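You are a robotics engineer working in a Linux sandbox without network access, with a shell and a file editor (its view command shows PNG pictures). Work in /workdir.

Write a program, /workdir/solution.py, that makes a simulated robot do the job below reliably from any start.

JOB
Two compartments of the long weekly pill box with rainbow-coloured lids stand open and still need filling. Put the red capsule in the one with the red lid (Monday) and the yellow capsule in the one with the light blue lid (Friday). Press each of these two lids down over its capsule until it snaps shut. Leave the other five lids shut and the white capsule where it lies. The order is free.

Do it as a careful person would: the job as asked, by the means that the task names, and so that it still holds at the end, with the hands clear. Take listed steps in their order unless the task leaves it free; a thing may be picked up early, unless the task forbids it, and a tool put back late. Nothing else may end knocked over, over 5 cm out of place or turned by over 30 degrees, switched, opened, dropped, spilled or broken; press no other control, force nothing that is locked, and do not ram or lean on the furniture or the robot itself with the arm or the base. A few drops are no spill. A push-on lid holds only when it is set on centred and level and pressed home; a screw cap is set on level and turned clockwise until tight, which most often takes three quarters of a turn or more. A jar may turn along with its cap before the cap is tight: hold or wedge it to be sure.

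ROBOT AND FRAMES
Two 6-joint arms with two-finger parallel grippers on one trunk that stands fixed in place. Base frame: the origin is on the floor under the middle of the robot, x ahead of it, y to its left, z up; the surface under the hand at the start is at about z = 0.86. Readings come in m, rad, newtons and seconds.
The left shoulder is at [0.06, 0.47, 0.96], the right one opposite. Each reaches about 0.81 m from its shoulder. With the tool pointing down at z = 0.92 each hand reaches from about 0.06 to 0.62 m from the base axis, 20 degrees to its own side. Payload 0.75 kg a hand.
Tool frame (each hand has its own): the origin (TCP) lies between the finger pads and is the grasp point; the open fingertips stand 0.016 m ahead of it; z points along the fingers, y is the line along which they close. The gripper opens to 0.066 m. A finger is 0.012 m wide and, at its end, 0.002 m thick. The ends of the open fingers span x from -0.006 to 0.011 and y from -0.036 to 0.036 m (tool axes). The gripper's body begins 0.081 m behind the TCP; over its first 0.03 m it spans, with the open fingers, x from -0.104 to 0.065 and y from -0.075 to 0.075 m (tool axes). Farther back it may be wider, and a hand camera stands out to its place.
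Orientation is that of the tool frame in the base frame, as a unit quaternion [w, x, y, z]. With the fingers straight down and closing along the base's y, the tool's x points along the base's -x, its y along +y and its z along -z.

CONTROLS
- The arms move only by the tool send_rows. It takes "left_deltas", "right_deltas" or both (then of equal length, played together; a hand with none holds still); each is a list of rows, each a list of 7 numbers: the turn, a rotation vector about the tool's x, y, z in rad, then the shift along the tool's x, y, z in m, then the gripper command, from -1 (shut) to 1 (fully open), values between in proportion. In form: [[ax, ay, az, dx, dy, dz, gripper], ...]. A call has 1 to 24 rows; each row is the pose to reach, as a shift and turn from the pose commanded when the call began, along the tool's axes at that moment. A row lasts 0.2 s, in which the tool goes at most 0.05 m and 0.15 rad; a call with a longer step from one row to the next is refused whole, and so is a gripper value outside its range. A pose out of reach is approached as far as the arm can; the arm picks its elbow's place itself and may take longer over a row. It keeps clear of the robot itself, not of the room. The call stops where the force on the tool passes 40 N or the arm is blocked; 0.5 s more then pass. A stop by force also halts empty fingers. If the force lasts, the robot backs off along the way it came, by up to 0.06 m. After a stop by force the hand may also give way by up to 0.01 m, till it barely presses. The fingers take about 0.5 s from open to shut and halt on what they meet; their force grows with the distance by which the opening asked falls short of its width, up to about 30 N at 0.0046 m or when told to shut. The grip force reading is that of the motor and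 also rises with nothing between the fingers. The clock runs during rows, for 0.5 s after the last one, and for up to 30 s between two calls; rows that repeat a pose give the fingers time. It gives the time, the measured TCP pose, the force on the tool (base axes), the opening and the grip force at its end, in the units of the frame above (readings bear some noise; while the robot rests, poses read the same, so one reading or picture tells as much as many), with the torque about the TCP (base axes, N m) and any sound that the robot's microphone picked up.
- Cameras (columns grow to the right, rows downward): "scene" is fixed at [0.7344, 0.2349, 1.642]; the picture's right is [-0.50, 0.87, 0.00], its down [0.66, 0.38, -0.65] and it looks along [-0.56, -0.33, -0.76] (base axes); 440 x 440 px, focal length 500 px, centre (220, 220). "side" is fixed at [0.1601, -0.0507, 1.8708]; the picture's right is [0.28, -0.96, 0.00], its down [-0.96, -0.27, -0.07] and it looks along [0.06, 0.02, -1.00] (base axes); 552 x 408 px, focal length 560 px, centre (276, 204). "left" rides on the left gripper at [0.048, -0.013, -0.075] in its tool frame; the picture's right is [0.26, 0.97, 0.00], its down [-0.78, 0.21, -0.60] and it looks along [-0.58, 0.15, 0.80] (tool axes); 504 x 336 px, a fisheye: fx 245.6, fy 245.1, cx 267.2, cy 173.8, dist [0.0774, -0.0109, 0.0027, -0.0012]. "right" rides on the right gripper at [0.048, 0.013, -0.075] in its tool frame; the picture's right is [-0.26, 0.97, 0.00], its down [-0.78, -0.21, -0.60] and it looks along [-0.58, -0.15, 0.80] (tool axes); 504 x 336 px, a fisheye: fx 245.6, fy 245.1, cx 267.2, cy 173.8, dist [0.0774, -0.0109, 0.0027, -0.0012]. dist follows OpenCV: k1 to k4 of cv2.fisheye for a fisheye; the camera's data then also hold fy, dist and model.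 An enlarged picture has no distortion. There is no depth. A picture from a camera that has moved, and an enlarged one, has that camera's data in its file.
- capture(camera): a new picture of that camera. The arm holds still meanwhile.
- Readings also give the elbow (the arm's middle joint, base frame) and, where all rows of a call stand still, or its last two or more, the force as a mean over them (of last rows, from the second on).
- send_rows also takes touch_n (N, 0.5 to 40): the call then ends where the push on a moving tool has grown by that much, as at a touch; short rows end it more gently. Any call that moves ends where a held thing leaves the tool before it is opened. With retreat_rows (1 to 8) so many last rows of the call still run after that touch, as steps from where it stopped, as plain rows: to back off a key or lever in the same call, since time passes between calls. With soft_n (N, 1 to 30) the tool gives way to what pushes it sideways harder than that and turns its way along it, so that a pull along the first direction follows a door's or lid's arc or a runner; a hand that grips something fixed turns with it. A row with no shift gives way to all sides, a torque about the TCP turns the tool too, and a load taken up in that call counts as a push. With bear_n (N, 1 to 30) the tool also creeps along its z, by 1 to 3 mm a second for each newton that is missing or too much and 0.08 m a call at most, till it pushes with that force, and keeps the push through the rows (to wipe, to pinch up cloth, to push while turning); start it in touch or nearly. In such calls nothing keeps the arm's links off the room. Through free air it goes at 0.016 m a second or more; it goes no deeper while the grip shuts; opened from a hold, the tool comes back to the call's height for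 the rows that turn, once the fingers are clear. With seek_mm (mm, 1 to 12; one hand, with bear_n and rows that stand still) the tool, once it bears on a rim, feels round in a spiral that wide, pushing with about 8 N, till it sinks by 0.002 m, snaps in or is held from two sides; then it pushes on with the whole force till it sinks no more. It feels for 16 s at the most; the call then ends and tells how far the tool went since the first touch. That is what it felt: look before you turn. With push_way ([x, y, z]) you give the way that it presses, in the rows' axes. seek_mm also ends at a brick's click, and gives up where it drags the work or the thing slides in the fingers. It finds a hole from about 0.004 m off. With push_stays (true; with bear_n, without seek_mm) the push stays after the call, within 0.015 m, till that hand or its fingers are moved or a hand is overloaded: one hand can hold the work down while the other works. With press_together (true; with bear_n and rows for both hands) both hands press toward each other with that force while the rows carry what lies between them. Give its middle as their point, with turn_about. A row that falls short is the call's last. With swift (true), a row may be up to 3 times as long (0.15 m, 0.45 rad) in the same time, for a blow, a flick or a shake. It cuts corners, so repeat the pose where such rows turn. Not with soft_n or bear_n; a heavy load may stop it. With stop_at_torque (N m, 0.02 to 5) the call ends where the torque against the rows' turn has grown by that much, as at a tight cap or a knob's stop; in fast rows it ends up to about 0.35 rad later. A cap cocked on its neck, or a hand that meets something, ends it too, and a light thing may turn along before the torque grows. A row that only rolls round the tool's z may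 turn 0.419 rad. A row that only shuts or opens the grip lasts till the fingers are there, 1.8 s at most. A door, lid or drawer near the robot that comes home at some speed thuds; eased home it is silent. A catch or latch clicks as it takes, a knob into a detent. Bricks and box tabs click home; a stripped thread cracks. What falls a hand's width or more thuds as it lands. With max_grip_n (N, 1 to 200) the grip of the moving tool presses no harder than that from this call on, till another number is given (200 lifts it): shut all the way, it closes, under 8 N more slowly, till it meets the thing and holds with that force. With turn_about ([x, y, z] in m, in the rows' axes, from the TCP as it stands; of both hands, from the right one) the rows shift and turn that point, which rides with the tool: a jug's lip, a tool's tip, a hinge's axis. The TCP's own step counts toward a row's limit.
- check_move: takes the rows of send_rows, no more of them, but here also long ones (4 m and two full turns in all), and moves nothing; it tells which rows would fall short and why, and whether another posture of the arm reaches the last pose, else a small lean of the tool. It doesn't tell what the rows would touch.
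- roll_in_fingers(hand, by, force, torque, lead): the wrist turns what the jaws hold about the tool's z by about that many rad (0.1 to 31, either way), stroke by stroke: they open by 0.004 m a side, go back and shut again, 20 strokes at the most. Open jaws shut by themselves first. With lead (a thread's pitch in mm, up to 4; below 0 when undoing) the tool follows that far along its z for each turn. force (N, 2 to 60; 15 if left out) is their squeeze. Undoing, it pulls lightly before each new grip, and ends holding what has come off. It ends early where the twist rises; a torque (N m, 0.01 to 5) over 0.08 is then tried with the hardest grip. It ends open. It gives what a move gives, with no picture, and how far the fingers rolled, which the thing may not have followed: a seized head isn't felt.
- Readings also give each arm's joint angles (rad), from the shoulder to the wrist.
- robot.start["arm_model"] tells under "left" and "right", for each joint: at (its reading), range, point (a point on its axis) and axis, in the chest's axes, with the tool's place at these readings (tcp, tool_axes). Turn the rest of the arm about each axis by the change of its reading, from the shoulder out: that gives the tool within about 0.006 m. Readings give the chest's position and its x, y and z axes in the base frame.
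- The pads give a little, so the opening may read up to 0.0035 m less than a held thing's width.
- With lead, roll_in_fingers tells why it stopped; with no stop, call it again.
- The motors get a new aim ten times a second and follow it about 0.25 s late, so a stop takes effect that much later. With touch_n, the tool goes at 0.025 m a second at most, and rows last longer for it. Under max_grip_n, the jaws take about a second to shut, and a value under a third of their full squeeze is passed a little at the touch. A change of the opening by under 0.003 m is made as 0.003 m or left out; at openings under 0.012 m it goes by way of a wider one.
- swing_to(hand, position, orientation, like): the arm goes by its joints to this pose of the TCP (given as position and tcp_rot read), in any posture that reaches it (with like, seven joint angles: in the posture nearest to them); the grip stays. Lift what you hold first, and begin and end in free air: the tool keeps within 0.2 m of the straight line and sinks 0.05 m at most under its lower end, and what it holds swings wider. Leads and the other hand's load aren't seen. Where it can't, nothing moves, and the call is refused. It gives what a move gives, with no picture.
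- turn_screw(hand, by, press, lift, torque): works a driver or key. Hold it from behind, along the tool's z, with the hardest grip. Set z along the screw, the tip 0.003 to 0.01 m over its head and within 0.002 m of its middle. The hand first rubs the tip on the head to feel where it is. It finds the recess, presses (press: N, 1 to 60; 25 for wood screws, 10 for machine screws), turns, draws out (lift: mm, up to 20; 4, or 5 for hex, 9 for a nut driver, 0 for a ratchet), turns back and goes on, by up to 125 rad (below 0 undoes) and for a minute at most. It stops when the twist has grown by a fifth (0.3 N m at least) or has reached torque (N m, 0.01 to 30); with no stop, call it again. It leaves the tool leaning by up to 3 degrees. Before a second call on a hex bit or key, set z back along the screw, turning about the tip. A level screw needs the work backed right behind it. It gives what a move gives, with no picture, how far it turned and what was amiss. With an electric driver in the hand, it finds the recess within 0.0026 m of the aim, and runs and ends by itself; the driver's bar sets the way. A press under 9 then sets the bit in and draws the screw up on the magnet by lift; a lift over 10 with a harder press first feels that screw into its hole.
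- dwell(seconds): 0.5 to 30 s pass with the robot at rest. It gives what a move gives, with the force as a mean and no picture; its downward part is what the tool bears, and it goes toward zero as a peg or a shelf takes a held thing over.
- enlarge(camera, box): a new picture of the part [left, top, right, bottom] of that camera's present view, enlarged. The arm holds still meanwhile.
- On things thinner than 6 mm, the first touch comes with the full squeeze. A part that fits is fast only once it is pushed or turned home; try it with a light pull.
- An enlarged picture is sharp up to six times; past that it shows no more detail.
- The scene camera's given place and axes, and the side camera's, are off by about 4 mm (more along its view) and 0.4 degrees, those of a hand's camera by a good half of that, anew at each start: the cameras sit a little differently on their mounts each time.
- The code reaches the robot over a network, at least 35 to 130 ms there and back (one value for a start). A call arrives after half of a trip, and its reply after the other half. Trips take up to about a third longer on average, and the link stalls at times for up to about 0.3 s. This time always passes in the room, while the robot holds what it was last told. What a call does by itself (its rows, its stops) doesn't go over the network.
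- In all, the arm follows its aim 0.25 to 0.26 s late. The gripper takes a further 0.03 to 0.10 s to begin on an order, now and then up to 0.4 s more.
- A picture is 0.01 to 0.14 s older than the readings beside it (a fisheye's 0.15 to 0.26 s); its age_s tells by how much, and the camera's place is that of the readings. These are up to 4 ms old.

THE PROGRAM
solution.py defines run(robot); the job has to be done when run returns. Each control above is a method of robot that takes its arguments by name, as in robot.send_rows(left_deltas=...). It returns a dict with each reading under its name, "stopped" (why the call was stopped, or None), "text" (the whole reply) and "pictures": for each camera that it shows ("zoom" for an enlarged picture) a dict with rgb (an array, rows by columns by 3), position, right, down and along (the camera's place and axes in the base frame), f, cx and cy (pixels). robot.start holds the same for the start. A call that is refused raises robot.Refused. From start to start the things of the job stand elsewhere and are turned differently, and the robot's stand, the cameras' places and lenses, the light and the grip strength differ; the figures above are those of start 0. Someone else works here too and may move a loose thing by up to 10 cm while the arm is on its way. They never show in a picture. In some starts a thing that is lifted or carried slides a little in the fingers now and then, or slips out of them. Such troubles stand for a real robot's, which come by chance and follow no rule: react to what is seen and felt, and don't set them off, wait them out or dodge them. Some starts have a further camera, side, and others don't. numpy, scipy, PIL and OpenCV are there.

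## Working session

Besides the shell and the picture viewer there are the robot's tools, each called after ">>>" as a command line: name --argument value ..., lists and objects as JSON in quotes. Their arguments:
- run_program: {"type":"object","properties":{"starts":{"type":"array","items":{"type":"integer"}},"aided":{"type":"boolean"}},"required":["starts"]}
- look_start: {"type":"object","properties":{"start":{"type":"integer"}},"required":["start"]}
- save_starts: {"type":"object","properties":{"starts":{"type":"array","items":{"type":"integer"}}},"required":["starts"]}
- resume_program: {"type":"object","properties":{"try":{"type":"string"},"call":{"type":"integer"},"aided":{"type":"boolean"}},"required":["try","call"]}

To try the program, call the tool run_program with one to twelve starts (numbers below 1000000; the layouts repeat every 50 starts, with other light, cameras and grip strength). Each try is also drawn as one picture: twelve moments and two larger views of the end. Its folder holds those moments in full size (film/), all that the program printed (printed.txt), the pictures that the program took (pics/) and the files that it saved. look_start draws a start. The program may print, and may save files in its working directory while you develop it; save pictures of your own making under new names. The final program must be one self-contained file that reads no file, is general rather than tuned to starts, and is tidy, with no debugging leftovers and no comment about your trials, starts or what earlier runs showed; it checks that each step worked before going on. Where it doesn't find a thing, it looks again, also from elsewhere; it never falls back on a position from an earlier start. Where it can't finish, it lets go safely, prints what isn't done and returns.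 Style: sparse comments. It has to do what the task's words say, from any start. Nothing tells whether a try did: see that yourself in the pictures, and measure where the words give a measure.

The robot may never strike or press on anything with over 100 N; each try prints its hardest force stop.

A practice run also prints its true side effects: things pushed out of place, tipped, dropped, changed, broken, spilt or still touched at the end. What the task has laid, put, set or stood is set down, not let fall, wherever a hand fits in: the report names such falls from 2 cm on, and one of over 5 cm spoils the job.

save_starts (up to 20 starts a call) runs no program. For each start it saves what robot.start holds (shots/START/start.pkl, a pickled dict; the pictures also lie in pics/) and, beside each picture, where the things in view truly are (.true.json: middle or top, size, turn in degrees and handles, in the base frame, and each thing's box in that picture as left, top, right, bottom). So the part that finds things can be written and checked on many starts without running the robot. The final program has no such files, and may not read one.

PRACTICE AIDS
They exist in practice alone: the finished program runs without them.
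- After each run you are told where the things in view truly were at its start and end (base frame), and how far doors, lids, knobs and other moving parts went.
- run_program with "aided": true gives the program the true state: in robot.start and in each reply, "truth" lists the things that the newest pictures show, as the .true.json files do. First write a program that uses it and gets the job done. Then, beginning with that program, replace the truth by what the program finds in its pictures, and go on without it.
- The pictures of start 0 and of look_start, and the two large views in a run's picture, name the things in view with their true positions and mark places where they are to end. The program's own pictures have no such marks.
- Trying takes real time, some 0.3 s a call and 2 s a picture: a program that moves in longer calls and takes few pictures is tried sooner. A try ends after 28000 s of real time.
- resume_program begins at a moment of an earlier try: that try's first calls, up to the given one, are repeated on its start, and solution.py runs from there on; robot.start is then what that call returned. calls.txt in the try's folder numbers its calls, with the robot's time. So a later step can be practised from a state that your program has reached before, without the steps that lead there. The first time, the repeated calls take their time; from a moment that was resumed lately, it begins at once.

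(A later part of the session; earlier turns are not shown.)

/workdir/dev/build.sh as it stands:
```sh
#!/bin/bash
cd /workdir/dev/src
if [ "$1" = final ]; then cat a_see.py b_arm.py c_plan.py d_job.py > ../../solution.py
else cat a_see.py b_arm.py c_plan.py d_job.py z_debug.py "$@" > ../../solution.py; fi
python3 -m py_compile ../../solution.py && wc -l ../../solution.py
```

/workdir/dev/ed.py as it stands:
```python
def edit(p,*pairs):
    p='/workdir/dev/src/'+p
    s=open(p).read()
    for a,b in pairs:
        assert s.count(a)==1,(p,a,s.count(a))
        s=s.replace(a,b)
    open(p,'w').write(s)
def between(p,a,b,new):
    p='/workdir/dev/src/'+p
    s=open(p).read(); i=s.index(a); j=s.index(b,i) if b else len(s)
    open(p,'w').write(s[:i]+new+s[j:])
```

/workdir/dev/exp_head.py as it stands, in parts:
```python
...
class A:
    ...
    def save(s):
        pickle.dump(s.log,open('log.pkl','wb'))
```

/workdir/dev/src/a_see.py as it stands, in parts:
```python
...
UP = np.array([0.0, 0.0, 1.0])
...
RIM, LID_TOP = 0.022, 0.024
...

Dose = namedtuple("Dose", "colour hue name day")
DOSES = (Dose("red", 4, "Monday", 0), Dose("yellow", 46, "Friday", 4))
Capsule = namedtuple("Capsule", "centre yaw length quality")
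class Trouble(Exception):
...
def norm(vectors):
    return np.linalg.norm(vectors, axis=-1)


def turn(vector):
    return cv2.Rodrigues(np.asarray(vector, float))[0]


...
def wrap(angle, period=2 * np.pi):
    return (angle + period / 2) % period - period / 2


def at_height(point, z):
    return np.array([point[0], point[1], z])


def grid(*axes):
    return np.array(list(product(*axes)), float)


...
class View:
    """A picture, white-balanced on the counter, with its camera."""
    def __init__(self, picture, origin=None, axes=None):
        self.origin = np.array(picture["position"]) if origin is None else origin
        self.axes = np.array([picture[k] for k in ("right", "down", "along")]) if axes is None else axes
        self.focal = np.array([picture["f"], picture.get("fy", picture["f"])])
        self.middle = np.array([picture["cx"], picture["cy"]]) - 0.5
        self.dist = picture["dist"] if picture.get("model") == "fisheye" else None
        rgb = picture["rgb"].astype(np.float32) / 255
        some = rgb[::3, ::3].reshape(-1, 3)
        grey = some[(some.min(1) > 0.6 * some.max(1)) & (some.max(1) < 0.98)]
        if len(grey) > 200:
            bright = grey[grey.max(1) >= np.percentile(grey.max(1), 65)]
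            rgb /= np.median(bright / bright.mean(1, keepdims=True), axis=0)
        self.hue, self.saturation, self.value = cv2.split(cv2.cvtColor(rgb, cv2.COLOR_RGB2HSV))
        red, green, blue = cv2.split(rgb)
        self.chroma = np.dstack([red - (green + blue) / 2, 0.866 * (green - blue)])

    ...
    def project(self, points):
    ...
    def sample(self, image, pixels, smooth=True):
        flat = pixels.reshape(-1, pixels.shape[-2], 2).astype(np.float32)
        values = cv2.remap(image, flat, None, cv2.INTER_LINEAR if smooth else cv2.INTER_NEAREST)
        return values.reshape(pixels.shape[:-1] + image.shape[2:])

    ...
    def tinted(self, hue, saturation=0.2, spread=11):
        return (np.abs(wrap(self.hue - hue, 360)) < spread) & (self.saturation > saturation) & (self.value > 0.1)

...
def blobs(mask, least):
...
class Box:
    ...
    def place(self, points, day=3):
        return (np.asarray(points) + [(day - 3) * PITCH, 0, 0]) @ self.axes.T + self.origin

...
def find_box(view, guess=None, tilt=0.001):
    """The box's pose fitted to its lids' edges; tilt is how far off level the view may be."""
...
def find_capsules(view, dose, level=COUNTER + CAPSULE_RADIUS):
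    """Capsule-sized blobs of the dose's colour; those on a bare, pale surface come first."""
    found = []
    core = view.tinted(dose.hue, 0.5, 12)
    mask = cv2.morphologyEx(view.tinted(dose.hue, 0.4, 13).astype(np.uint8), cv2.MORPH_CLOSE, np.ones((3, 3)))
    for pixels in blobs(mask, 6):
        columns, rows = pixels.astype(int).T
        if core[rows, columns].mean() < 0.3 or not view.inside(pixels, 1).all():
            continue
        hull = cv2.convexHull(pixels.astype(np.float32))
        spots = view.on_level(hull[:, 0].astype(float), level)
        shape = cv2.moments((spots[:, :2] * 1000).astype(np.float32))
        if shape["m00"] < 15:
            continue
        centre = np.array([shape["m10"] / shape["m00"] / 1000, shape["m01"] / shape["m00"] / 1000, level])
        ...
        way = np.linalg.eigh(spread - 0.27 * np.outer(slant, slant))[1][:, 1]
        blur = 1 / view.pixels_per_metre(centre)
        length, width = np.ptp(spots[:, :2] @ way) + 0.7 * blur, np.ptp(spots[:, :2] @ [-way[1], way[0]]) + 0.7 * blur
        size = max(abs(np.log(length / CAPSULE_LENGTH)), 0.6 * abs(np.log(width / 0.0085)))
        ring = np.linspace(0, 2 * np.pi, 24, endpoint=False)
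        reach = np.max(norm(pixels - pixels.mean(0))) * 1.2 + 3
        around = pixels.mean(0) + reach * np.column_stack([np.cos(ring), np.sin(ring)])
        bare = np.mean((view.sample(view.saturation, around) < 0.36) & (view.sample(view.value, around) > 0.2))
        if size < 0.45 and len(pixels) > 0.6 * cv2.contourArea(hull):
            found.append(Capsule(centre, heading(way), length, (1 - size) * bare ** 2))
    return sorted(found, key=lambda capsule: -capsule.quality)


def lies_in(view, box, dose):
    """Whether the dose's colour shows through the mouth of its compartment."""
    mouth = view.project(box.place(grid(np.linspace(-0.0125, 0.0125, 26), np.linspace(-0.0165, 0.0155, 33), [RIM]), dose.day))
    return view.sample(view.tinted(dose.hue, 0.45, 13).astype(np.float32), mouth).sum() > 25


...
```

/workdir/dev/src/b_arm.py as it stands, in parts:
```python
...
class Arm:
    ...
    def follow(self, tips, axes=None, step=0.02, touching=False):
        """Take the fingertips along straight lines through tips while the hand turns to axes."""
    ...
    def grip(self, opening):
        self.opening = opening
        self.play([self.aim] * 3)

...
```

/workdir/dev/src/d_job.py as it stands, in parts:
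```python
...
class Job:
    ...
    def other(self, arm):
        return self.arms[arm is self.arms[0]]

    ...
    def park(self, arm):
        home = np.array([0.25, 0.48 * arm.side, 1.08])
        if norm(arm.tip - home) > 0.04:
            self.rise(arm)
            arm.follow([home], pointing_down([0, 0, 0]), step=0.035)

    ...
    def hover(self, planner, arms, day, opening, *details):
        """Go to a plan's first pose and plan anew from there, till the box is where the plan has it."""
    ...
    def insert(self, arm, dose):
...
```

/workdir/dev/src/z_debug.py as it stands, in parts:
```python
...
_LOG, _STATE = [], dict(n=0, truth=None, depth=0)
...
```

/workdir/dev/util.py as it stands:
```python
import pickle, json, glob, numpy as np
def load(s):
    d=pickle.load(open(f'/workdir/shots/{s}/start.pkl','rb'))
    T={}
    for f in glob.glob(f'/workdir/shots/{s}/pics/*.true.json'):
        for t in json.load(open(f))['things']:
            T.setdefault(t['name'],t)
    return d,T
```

View /workdir/dev/m.png

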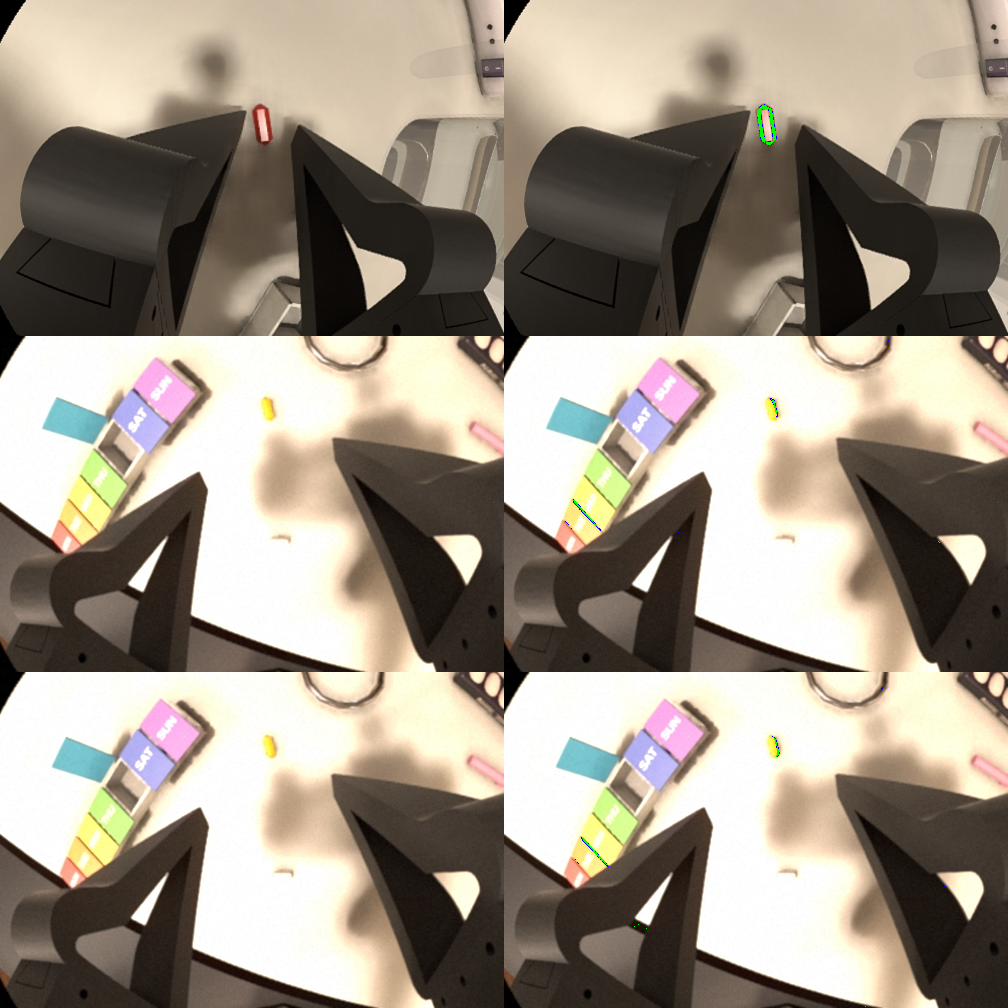

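```bash
cd /workdir/dev; cat > mkset.py <<'EOF'
import glob,os,re,pickle,numpy as np
def vec(s): return np.array(s.replace(',',' ').split(),float)/1000
S=[];B=[]
for d in sorted(glob.glob('/workdir/runs/01[1-9]*')+glob.glob('/workdir/runs/0[2-9]*')):
    if not os.path.exists(d+'/log.pkl') or not os.path.exists(d+'/trace.txt'): continue
    L={e['n']:e for e in pickle.load(open(d+'/log.pkl','rb'))}
    k=0;last=None;n=0
    for l in open(d+'/trace.txt'):
        m=re.match(r'#(\d+)',l)
        if m: n=int(m[1])
        m=re.match(r'== survey (\w+) \(array\(\[(.*?)\]',l)
        if m: k=int(m[1]=='yellow'); last=vec(m[2])
        m=re.match(r'#(\d+) spot \[(.*?)\] rel \[.*?\] (\S+)',l)
        if m and int(m[1]) in L:
            last=vec(m[2]); S.append(dict(L[int(m[1])],run=os.path.basename(d),dose=k,at=last,yaw=np.radians(float(m[3])),ok=True))
        if '!spot' in l and n+1 in L: S.append(dict(L[n+1],run=os.path.basename(d),dose=k,at=last,yaw=None,ok=False))
        m=re.match(r'#(\d+) box \[(.*?)\] (\S+) off (\S+)',l)
        if m and int(m[1]) in L: B.append(dict(L[int(m[1])],run=os.path.basename(d),at=vec(m[2]),yaw=np.radians(float(m[3])),off=m[4]))
pickle.dump((S,B),open('set.pkl','wb')); print(len(S),len(B))
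EOF
python3 mkset.py; cat > b_spot.py <<'EOF'
import sys,pickle; sys.path.insert(0,'src')
from a_see import *
from multiprocessing import Pool
S,B=pickle.load(open('set.pkl','rb'))
VAR={'asis':(1,1,1),'x1.3':(1.3,1.3,1.3),'x1.6':(1.6,1.6,1.6),'x0.6':(.6,.6,.6),'warm':(1.1,1,.85),'cool':(.9,1,1.15),'green':(.93,1.07,.95),'pink':(1.07,.93,1.03)}
def vary(pic,g): return dict(pic,rgb=np.clip(pic['rgb']*np.array(g),0,255).astype(np.uint8))
def one(e):
    out=[]
    for g in VAR.values():
        v=View(vary(e['pic'],g),e['origin'],e['axes'])
        cs=[c for c in find_capsules(v,DOSES[e['dose']],e['at'][2]) if norm(c.centre-e['at'])<0.02]
        out.append((norm(cs[0].centre-e['at'])*1e3*e['ok'],cs[0].quality,abs(np.degrees(wrap(cs[0].yaw-e['yaw'],np.pi))) if e['ok'] else 0) if cs else (np.nan,0,0))
    return out
if __name__=='__main__':
    cv2.setNumThreads(1)
    R=np.array(Pool().map(one,S,8))
    for k,name in enumerate(VAR):
        r=R[:,k]; miss=np.isnan(r[:,0])
        print(name,'miss',[int((miss&np.array([e['dose']==d for e in S])).sum()) for d in (0,1)],'q<.3',int((r[~miss,1]<.3).sum()),'err>1.5',int((r[~miss,0]>1.5).sum()),'yaw>10',int((r[~miss,2]>10).sum()),*[f"{e['run']}:{e['n']}:{e['dose']}" for e,m in zip(S,miss) if m][:5])
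EOF
nproc; time python3 b_spot.py
```

```text
474 585
2
asis miss [1, 3] q<.3 18 err>1.5 0 yaw>10 0 013_start18:432:1 018_start286:84:1 018_start286:112:1 018_start537:15:0
x1.3 miss [1, 15] q<.3 7 err>1.5 3 yaw>10 2 011_start1:84:1 011_start1:86:1 011_start1:88:1 012_start10:65:1 012_start9:72:1
x1.6 miss [2, 33] q<.3 0 err>1.5 10 yaw>10 7 011_start1:84:1 011_start1:86:1 011_start1:88:1 011_start4:68:1 012_start10:65:1
x0.6 miss [14, 3] q<.3 113 err>1.5 12 yaw>10 4 013_start15:21:0 013_start18:19:0 013_start21:18:0 015_start18:19:0 015_start23:37:0
warm miss [1, 11] q<.3 31 err>1.5 1 yaw>10 1 011_start6:78:1 012_start14:91:1 013_start18:432:1 015_start24:88:1 016_start28:91:1
cool miss [1, 2] q<.3 20 err>1.5 0 yaw>10 1 013_start18:432:1 018_start286:112:1 018_start537:15:0
green miss [1, 2] q<.3 21 err>1.5 1 yaw>10 1 013_start18:432:1 018_start286:112:1 018_start537:15:0
pink miss [1, 5] q<.3 18 err>1.5 1 yaw>10 2 013_start18:432:1 015_start24:88:1 018_start286:84:1 018_start286:112:1 018_start286:139:1
real	0m51.284s
user	1m27.865s
sys	0m10.776s
```

```bash
cd /workdir/dev; cat > b_box.py <<'EOF'
import sys,pickle; sys.path.insert(0,'src')
from b_spot import *
B=[e for e in B if e['off']!='None' and 'confirm_box' not in e['stack']][::3]
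NAMES=sys.argv[1:] or list(VAR)
def one(e):
    out=[]; guess=Box(e['at'],turn(e['yaw']*UP))
    for name in NAMES:
        v=View(vary(e['pic'],VAR[name]),e['origin'],e['axes'])
        b=find_box(v,guess,0.07 if np.allclose(e['skew'],np.eye(3)) else 0.01)
        if b is None: out.append((np.nan,0)); continue
        level=turn(np.cross(b.axes[:,2],UP)); b=Box(level@(b.origin-e['tip'])+e['tip'],level@b.axes,b.support)
        day=min((0,4),key=lambda d:norm(guess.place([0,0,0],d)-e['tip']))
        out.append((norm(b.place([0,0,.02],day)-guess.place([0,0,.02],day))*1e3,b.support))
    return out
if __name__=='__main__':
    cv2.setNumThreads(1)
    R=np.array(Pool().map(one,B,8)); print(len(B))
    for k,name in enumerate(NAMES):
        r=R[:,k]; miss=np.isnan(r[:,0]); ok=r[:,1]>=70
        print(name,'miss',int(miss.sum()),'weak',int((~ok).sum()),'mean support',r[:,1].mean().round(),'err>2',int((r[ok,0]>2).sum()),'err>4',int((r[ok,0]>4).sum()),'max',r[ok,0].max().round(1),*[f"{e['run']}:{e['n']}" for e,m in zip(B,~ok) if m][:4])
EOF
time python3 b_box.py; cp src/a_see.py a_see_old.py
```

```text
135
asis miss 0 weak 3 mean support 150.0 err>2 0 err>4 0 max 0.3 011_start2:41 013_start18:297 013_start18:317
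x1.3 miss 0 weak 3 mean support 142.0 err>2 11 err>4 0 max 3.9 011_start2:41 013_start18:297 013_start18:317
x1.6 miss 13 weak 17 mean support 118.0 err>2 22 err>4 3 max 4.8 011_start2:41 011_start6:33 011_start6:94 012_start9:98
x0.6 miss 1 weak 4 mean support 147.0 err>2 0 err>4 0 max 1.7 011_start2:41 013_start18:297 013_start18:317 018_start286:158
warm miss 2 weak 5 mean support 145.0 err>2 5 err>4 0 max 3.3 011_start2:41 011_start6:61 013_start18:297 013_start18:317
cool miss 0 weak 3 mean support 150.0 err>2 1 err>4 0 max 2.3 011_start2:41 013_start18:297 013_start18:317
green miss 0 weak 3 mean support 150.0 err>2 2 err>4 0 max 2.5 011_start2:41 013_start18:297 013_start18:317
pink miss 0 weak 3 mean support 149.0 err>2 1 err>4 0 max 3.2 011_start2:41 013_start18:297 013_start18:317
real	0m56.674s
user	1m43.436s
sys	0m1.816s
```

```bash
cd /workdir/dev; python3 - <<'EOF'
from ed import *
edit('a_see.py',
("""        some = rgb[::3, ::3].reshape(-1, 3)
""","""        clipped, some = rgb > 0.96, rgb[::3, ::3].reshape(-1, 3)
"""),
("""            rgb /= np.median(bright / bright.mean(1, keepdims=True), axis=0)
""","""            rgb /= np.median(bright / bright.mean(1, keepdims=True), axis=0)
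        rgb = np.where(clipped, rgb.max(axis=2, keepdims=True), rgb) / np.clip(np.percentile(some, 90) / 0.85, 0.5, 1)
"""),
("""    core = view.tinted(dose.hue, 0.5, 12)
    mask = cv2.morphologyEx(view.tinted(dose.hue, 0.4, 13).astype(np.uint8), cv2.MORPH_CLOSE, np.ones((3, 3)))
    for pixels in blobs(mask, 6):
""","""    core = view.tinted(dose.hue, 0.5, dose.spread)
    mask = cv2.morphologyEx(view.tinted(dose.hue, 0.4, dose.spread + 1).astype(np.uint8), cv2.MORPH_CLOSE, np.ones((3, 3)))
    for pixels in blobs(mask, 6):
"""),
("len(pixels) > 0.6 * cv2.contourArea(hull)","len(pixels) > 0.35 * cv2.contourArea(hull)"),
('''"colour hue name day"''','''"colour hue spread name day"'''),
('''Dose("red", 4, "Monday", 0), Dose("yellow", 46, "Friday", 4)''','''Dose("red", 4, 12, "Monday", 0), Dose("yellow", 48, 14, "Friday", 4)'''),
("view.tinted(dose.hue, 0.45, 13)","view.tinted(dose.hue, 0.45, dose.spread + 1)"))
EOF
python3 -c "
import sys; sys.path.insert(0,'src')
from a_see import *; import pickle
S,B=pickle.load(open('set.pkl','rb')); v=View(S[0]['pic']); print(v.value.dtype)"; python3 b_spot.py; python3 b_box.py
```

```text
float32
asis miss [0, 1] q<.3 8 err>1.5 0 yaw>10 0 013_start18:432:1
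x1.3 miss [0, 1] q<.3 5 err>1.5 0 yaw>10 0 013_start18:432:1
x1.6 miss [0, 0] q<.3 0 err>1.5 1 yaw>10 1
x0.6 miss [0, 1] q<.3 12 err>1.5 0 yaw>10 2 013_start18:432:1
warm miss [0, 10] q<.3 21 err>1.5 1 yaw>10 1 011_start6:78:1 012_start14:91:1 013_start18:432:1 016_start28:91:1 016_start28:95:1
cool miss [0, 1] q<.3 8 err>1.5 1 yaw>10 1 013_start18:432:1
green miss [0, 1] q<.3 8 err>1.5 0 yaw>10 0 013_start18:432:1
pink miss [0, 1] q<.3 7 err>1.5 0 yaw>10 1 013_start18:432:1
135
asis miss 0 weak 3 mean support 150.0 err>2 1 err>4 0 max 2.4 011_start2:41 013_start18:297 013_start18:317
x1.3 miss 1 weak 3 mean support 144.0 err>2 5 err>4 0 max 3.7 011_start2:41 013_start18:297 013_start18:317
x1.6 miss 11 weak 15 mean support 121.0 err>2 11 err>4 2 max 5.4 011_start2:41 011_start4:41 011_start5:57 011_start6:33
x0.6 miss 1 weak 4 mean support 149.0 err>2 0 err>4 0 max 1.7 011_start2:41 013_start18:297 013_start18:317 018_start286:158
warm miss 2 weak 5 mean support 146.0 err>2 1 err>4 0 max 3.0 011_start2:41 011_start6:61 013_start18:297 013_start18:317
cool miss 0 weak 3 mean support 150.0 err>2 1 err>4 0 max 2.3 011_start2:41 013_start18:297 013_start18:317
green miss 0 weak 3 mean support 150.0 err>2 1 err>4 0 max 2.2 011_start2:41 013_start18:297 013_start18:317
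pink miss 0 weak 3 mean support 149.0 err>2 1 err>4 0 max 3.0 011_start2:41 013_start18:297 013_start18:317
```

```bash
cd /workdir/dev; sed -n 58,85p src/a_see.py; cat > t_var.py <<'EOF'
import sys; sys.path.insert(0,'src')
from b_spot import *
from PIL import Image
ims=[]
for a in sys.argv[2:]:
    run,n,k=a.split(':'); e=[e for e in S if e['n']==int(n) and e['run']==run][0]
    p=vary(e['pic'],VAR[sys.argv[1]]); v=View(p,e['origin'],e['axes']); dose=DOSES[int(k)]
    o=(np.clip(cv2.cvtColor(np.dstack([v.hue,v.saturation,v.value]),cv2.COLOR_HSV2RGB),0,1)*255).astype(np.uint8); o[v.tinted(dose.hue,0.4,dose.spread+1)]=(0,0,255); o[v.tinted(dose.hue,0.5,dose.spread)]=(0,255,0)
    ims.append(np.hstack([p['rgb'][:220,70:450],o[:220,70:450]]))
Image.fromarray(np.vstack(ims)).save('m.png')
EOF
python3 t_var.py warm 011_start6:78:1 012_start14:91:1 016_start28:91:1 013_start18:432:1
```

```text
    return np.array(list(product(*axes)), float)


# ---------------------------------------------------------------- seeing

class View:
    """A picture, white-balanced on the counter, with its camera."""

    def __init__(self, picture, origin=None, axes=None):
        self.origin = np.array(picture["position"]) if origin is None else origin
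        self.axes = np.array([picture[k] for k in ("right", "down", "along")]) if axes is None else axes
        self.focal = np.array([picture["f"], picture.get("fy", picture["f"])])
        self.middle = np.array([picture["cx"], picture["cy"]]) - 0.5
        self.dist = picture["dist"] if picture.get("model") == "fisheye" else None
        rgb = picture["rgb"].astype(np.float32) / 255
        clipped, some = rgb > 0.96, rgb[::3, ::3].reshape(-1, 3)
        grey = some[(some.min(1) > 0.6 * some.max(1)) & (some.max(1) < 0.98)]
        if len(grey) > 200:
            bright = grey[grey.max(1) >= np.percentile(grey.max(1), 65)]
            rgb /= np.median(bright / bright.mean(1, keepdims=True), axis=0)
        rgb = np.where(clipped, rgb.max(axis=2, keepdims=True), rgb) / np.clip(np.percentile(some, 90) / 0.85, 0.5, 1)
        self.hue, self.saturation, self.value = cv2.split(cv2.cvtColor(rgb, cv2.COLOR_RGB2HSV))
        red, green, blue = cv2.split(rgb)
        self.chroma = np.dstack([red - (green + blue) / 2, 0.866 * (green - blue)])

    def bend(self, angle):
        return 1 + np.polyval([*self.dist[::-1], 0], angle ** 2)
```

View /workdir/dev/m.png

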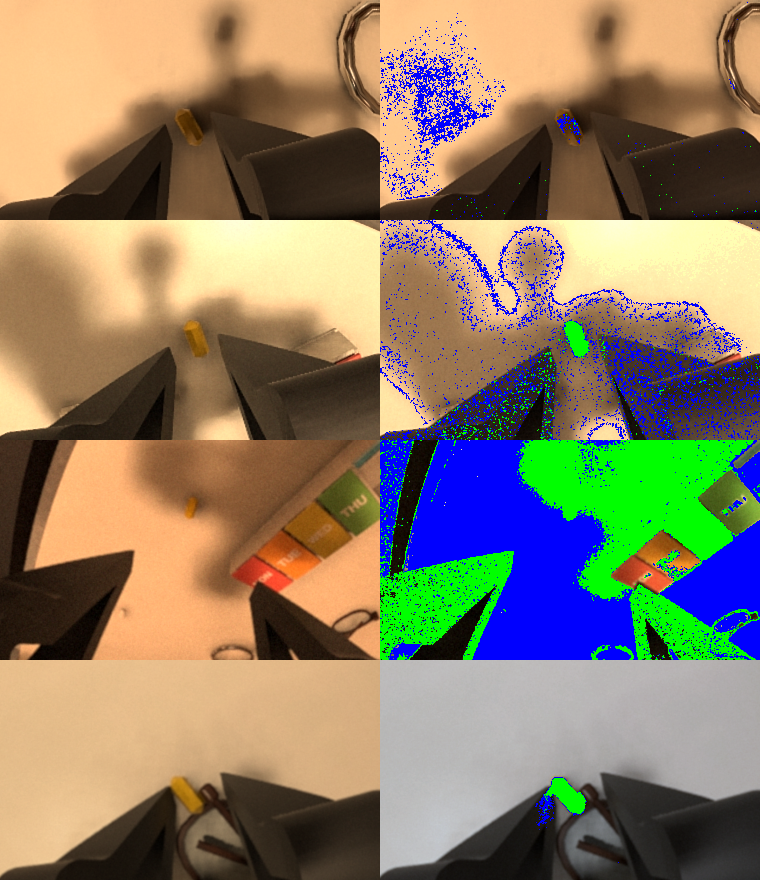

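```bash
cd /workdir/dev; python3 - <<'EOF'
import pickle,numpy as np,glob
S,B=pickle.load(open('set.pkl','rb'))
def ratio(rgb):
    some=rgb[::3,::3].reshape(-1,3)/255; g=some[(some.min(1)>0.35*some.max(1))&(some.max(1)<0.98)]
    b=g[g.max(1)>=np.percentile(g.max(1),65)]; m=np.median(b/b.mean(1,keepdims=True),axis=0); return m.min()/m.max()
r=[ratio(e['pic']['rgb']) for e in S+B]; print(np.percentile(r,[0,1,5,50,95,100]).round(2))
r=[ratio(p['rgb']) for f in glob.glob('../shots/*/start.pkl') for p in pickle.load(open(f,'rb'))['pictures'].values()]; print(np.percentile(r,[0,1,5,50,95,100]).round(2))
from ed import *
edit('a_see.py',("some.min(1) > 0.6 * some.max(1)","some.min(1) > 0.42 * some.max(1)"))
EOF
python3 b_spot.py; python3 b_box.py asis x1.3 warm
```

```text
[0.54 0.68 0.73 0.79 0.88 0.94]
[0.59 0.7  0.75 0.8  0.9  0.96]
asis miss [0, 1] q<.3 8 err>1.5 0 yaw>10 0 013_start18:432:1
x1.3 miss [0, 1] q<.3 5 err>1.5 0 yaw>10 0 013_start18:432:1
x1.6 miss [0, 0] q<.3 0 err>1.5 1 yaw>10 1
x0.6 miss [0, 1] q<.3 12 err>1.5 0 yaw>10 2 013_start18:432:1
warm miss [0, 1] q<.3 12 err>1.5 1 yaw>10 1 013_start18:432:1
cool miss [0, 1] q<.3 8 err>1.5 1 yaw>10 1 013_start18:432:1
green miss [0, 1] q<.3 8 err>1.5 0 yaw>10 0 013_start18:432:1
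pink miss [0, 1] q<.3 7 err>1.5 0 yaw>10 1 013_start18:432:1
135
asis miss 0 weak 3 mean support 150.0 err>2 1 err>4 0 max 2.5 011_start2:41 013_start18:297 013_start18:317
x1.3 miss 0 weak 3 mean support 144.0 err>2 5 err>4 0 max 3.8 011_start2:41 013_start18:297 013_start18:317
warm miss 0 weak 3 mean support 149.0 err>2 1 err>4 0 max 2.8 011_start2:41 013_start18:297 013_start18:317
```

```bash
cd /workdir/dev; cat > b_fix.py <<'EOF'
import sys,os; sys.path.insert(0,'src')
from util import *; from a_see import *
from multiprocessing import Pool
def one(s):
    d,T=load(s); m=np.array(T['monday compartment']['top']); f=np.array(T['friday compartment']['top']); c=m+(f-m)*0.75; out=[]
    for cam in ('scene','side'):
        v=View(d['pictures'][cam]); b=find_box(v)
        if b is None or norm((b.origin-c)[:2])>0.02: out.append(f'{s}:{cam}:box{b and b.support}')
        for dose,nm in zip(DOSES,('iron capsule','fish oil capsule')):
            cs=find_capsules(v,dose); tc=np.array(T[nm]['centre']); good=[k for k in cs if norm(k.centre-tc)<0.025]
            if not good: out.append(f'{s}:{cam}:no-{dose.colour}')
            out+=[f'{s}:{cam}:FP{dose.colour}{k.quality:.1f}' for k in cs if norm(k.centre-tc)>=0.025 and k.quality>0.5]
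    return out
if __name__=='__main__': print(*sum(Pool().map(one,sorted(map(int,os.listdir('../shots')))),[]))
EOF
python3 b_fix.py; cp src/a_see.py a_see_new.py; cp a_see_old.py src/a_see.py; python3 b_fix.py; cp a_see_new.py src/a_see.py
cat > b_in.py <<'EOF'
import sys; sys.path.insert(0,'src')
from b_spot import *
from collections import Counter
C=Counter()
picks={}
for e in S: picks.setdefault((e['run'],e['dose']),[]).append(e['n'])
for e in B:
    if e['off']=='None': continue
    box=Box(e['at'],turn(e['yaw']*UP))
    day=min((0,4),key=lambda d:norm(box.place([0,0,0],d)-e['tip'])); k=day//4
    if 'insert' in e['stack'] and 'hover' in e['stack']: kind='before'
    elif e['stack'][-2:]==['fill','see_box']: kind='after'
    else: continue
    v=View(e['pic'],e['origin'],e['axes'])
    mouth = v.project(box.place(grid(np.linspace(-0.0125, 0.0125, 26), np.linspace(-0.0165, 0.0155, 33), [RIM]), day))
    n=v.sample(v.tinted(DOSES[k].hue, 0.45, DOSES[k].spread+1).astype(np.float32), mouth).sum()
    C[kind,k]=(C[kind,k] or [])+[int(n)]
for k in sorted(C): print(k,sorted(C[k]))
EOF
python3 b_in.py
```

```text
3:scene:no-red 3:side:FPred0.7 6:side:FPyellow0.6 8:scene:FPyellow0.7 9:scene:no-yellow 9:scene:FPyellow0.7 10:scene:FPred0.6 15:scene:FPyellow0.8 16:side:no-red 16:side:FPyellow0.6 18:scene:FPyellow0.6 19:side:no-red 20:side:no-yellow 21:side:FPyellow0.9 25:scene:FPyellow0.9 25:scene:FPyellow0.7 28:scene:FPyellow0.6 28:scene:FPyellow0.5 32:side:no-red 34:scene:FPyellow0.7 84:side:boxNone 2089:scene:FPyellow0.8 2089:scene:FPyellow0.7 7012:scene:no-yellow 10023:scene:no-red 20004:side:no-yellow 100026:scene:FPyellow0.5 100026:side:FPyellow0.8 100026:side:FPyellow0.6 100026:side:FPyellow0.5 600010:scene:no-red 600010:side:no-yellow
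3:scene:no-red 3:side:FPred0.7 6:side:FPyellow0.6 8:scene:FPyellow0.7 9:scene:no-yellow 9:scene:FPyellow0.7 10:scene:FPred0.6 15:scene:FPyellow0.8 16:side:no-red 16:side:FPyellow0.6 18:scene:FPyellow0.6 19:side:no-red 20:side:no-yellow 21:side:FPyellow0.9 25:scene:FPyellow0.9 25:scene:FPyellow0.7 28:scene:FPyellow0.5 32:side:no-red 84:side:boxNone 7012:scene:no-yellow 10023:scene:no-red 20004:side:no-yellow 100026:side:FPyellow0.8 100026:side:FPyellow0.5 600010:scene:no-red 600010:side:no-yellow
('after', 0) [41, 49, 50, 54, 62, 64, 69, 70, 74, 77, 79, 81, 81, 82, 83, 83, 84, 84, 85, 86, 86, 87, 88, 88, 89, 89, 90, 91, 91, 91, 91, 94, 97, 100, 100, 103, 104, 105, 106, 106, 112, 113, 117]
('after', 1) [28, 47, 51, 71, 77, 83, 84, 86, 89, 90, 91, 92, 92, 92, 93, 94, 95, 95, 96, 97, 97, 98, 99, 100, 100, 102, 102, 102, 102, 103, 103, 103, 105, 105, 106, 107, 107, 112, 112, 113, 113, 119]
('before', 0) [0, 0, 0, 0, 0, 0, 0, 0, 0, 0, 0, 0, 0, 0, 0, 0, 0, 0, 0, 0, 0, 0, 0, 0, 0, 0, 0, 0, 0, 0, 0, 0, 0, 0, 0, 0, 0, 0, 2, 3, 20, 26, 30, 62]
('before', 1) [0, 0, 0, 0, 0, 0, 0, 0, 0, 0, 0, 0, 0, 0, 0, 0, 0, 0, 0, 0, 0, 0, 0, 0, 0, 0, 0, 0, 0, 0, 0, 0, 0, 0, 0, 0, 0, 0, 0, 0, 1, 3, 5, 7, 9, 12, 26, 97, 190, 212, 224]
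```

```bash
cd /workdir/dev; grep -nE "Setback|Not done|== survey|done pick|done lay|done insert" ../runs/013_start18/trace.txt | cut -c1-170 | tail -32; grep -B7 -m1 "left the tool" ../runs/013_start18/trace.txt | sed -E 's/ +/ /g' | cut -c1-200; grep -l "left the tool" ../runs/*/trace.txt; grep -h "truth" ../runs/013_start18/trace.txt | grep -o "fish \[[^]]*\] y[-0-9.]* t[0-9]*" | uniq | tail -22
```

```text
10:== survey red (array([343. ,  32.6, 863.7]), 81, 0.95)
26:== done pick 
42:== done insert 
143:Setback: the lid doesn't click.
228:Setback: the lid doesn't click.
255:Setback: the pill box is not to be seen.
326:Setback: the pill box is not to be seen.
347:== survey yellow (array([ 441.3, -385.6,  863.7]), 178, 0.88)
360:== done pick 
383:Setback: the pill box is not to be seen.
416:Setback: the pill box is not to be seen.
439:Setback: the hand can't get a steady look at the box.
448:Setback: stopped in row 3 (right hand): the held thing left the tool; the commanded pose is now the measured one.
481:== survey yellow (array([ 550.8, -116.2,  863.7]), -137, 0.56)
506:Setback: the fingers missed the yellow capsule.
546:== survey yellow (array([ 544.9, -100.9,  863.7]), 97, 0.6)
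559:Setback: the yellow capsule is not where it was seen.
593:== survey yellow (array([ 541.5, -100.9,  863.7]), 96, 0.67)
612:== done pick 
633:Setback: the pill box is not to be seen.
640:Setback: stopped in row 7 (right hand): the held thing left the tool; the commanded pose is now the measured one.
646:Setback: the capsule slipped out.
652:Setback: the capsule slipped out.
655:Not done: Monday's lid has not snapped shut; the yellow capsule is not in Friday's compartment, whose lid is left open.
 !insert: Trouble the hand can't get a steady look at the box
Setback: the hand can't get a steady look at the box.
#320 t468.5 r to [ 327.7 -166.4 955. ] err [-0.9 -0.2 0. ] F [-11.0, -11.0, -5.1] w 0.0065
 plan 0.3 [15. 0. 0.]
 truth fish [ 328. -171. 951.] y-168.0 t80
 box support 54
#321 box [ 300.1 -142.1 860.7] -75.4 off 20.6 skew [-2.6 0.9 -0. ]
 !follow: Trouble stopped in row 3 (right hand): the held thing left the tool; the commanded pose is now the measured one
../runs/013_start18/trace.txt
fish [ 249. -479. 1079.] y177.0 t80
fish [ 249. -479. 1080.] y177.0 t80
fish [ 249. -479. 1081.] y177.0 t80
fish [ 328. -170.  949.] y-168.0 t81
fish [ 308. -177.  950.] y-169.0 t80
fish [ 328. -171.  951.] y-168.0 t79
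fish [ 310. -177.  950.] y-168.0 t79
fish [ 328. -171.  951.] y-168.0 t80
fish [ 550. -121.  864.] y27.0 t55
fish [ 548. -119.  864.] y18.0 t9
fish [ 547. -116.  864.] y22.0 t27
fish [ 543. -112.  864.] y46.0 t91
fish [ 544. -106.  864.] y79.0 t9
fish [ 544. -105.  864.] y79.0 t9
fish [ 544. -105.  864.] y79.0 t12
fish [ 541. -106.  864.] y84.0 t45
fish [ 541. -104.  864.] y84.0 t45
fish [ 541. -101.  864.] y86.0 t45
fish [ 541. -100.  864.] y86.0 t45
fish [ 332. -181.  953.] y-176.0 t72
fish [ 250. -478. 1081.] y170.0 t71
fish [ 250. -478. 1082.] y170.0 t71
```

```bash
cd /workdir/dev; cat > src/x_fault.py <<'EOF'


# ---- fault injection (development only)
_rng = None


def _faults():
    global _rng
    job = _STATE["job"]
    if _rng is None:
        _rng = np.random.default_rng(int(job.robot.start["pictures"]["scene"]["rgb"].sum()))
        _STATE["todo"] = {"cap" + str(_rng.integers(2) * 4), "boxin" + str(_rng.integers(2) * 4), "boxlid" + str(_rng.integers(2) * 4),
                          _rng.choice(["way", "way", "above"]) + str(_rng.integers(2) * 4)}
        print("faults", sorted(map(str, _STATE["todo"])))
    return _STATE["todo"]


def _due(name):
    if name in _faults():
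        _faults().discard(name)
        print("== FAULT", name)
        return True


def _shove():
    a = _rng.uniform(0, 6.28)
    return np.array([0.6 * np.cos(a), np.sin(a), 0]) * 0.1


def _drop(arm):
    arm.grip(0.014)
    arm.grip(0)
    raise Trouble("injected slip")


_sc, _ins, _sw = Job.survey_capsule, Job.insert, Job.swing_lid


def _survey(job, dose):
    c = _sc(job, dose)
    return c._replace(centre=c.centre + _shove(), yaw=c.yaw + 0.7) if c and _due(f"cap{dose.day}") else c


def _move_box(job):
    job.box = Box(job.box.origin + _shove(), turn(_rng.uniform(-0.5, 0.5) * UP) @ job.box.axes)


def _insert(job, arm, dose):
    if _due(f"way{dose.day}"):
        goal = job.box.place([0, 0, 0], dose.day)
        job.park(job.other(arm))
        arm.follow([arm.tip + _rng.uniform(0.5, 0.9) * at_height(goal - arm.tip, 0)])
        _drop(arm)
    if _due(f"above{dose.day}"):
        job.hover(plan_insert, [arm], dose.day, 0)
        _drop(arm)
    if _due(f"boxin{dose.day}"):
        _move_box(job)
    _ins(job, arm, dose)


def _swing(job, day, angle):
    if _due(f"boxlid{day}"):
        _move_box(job)
    _sw(job, day, angle)


Job.survey_capsule, Job.insert, Job.swing_lid = _survey, _insert, _swing
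EOF
./build.sh x_fault.py
```

```text
1206 ../../solution.py
```

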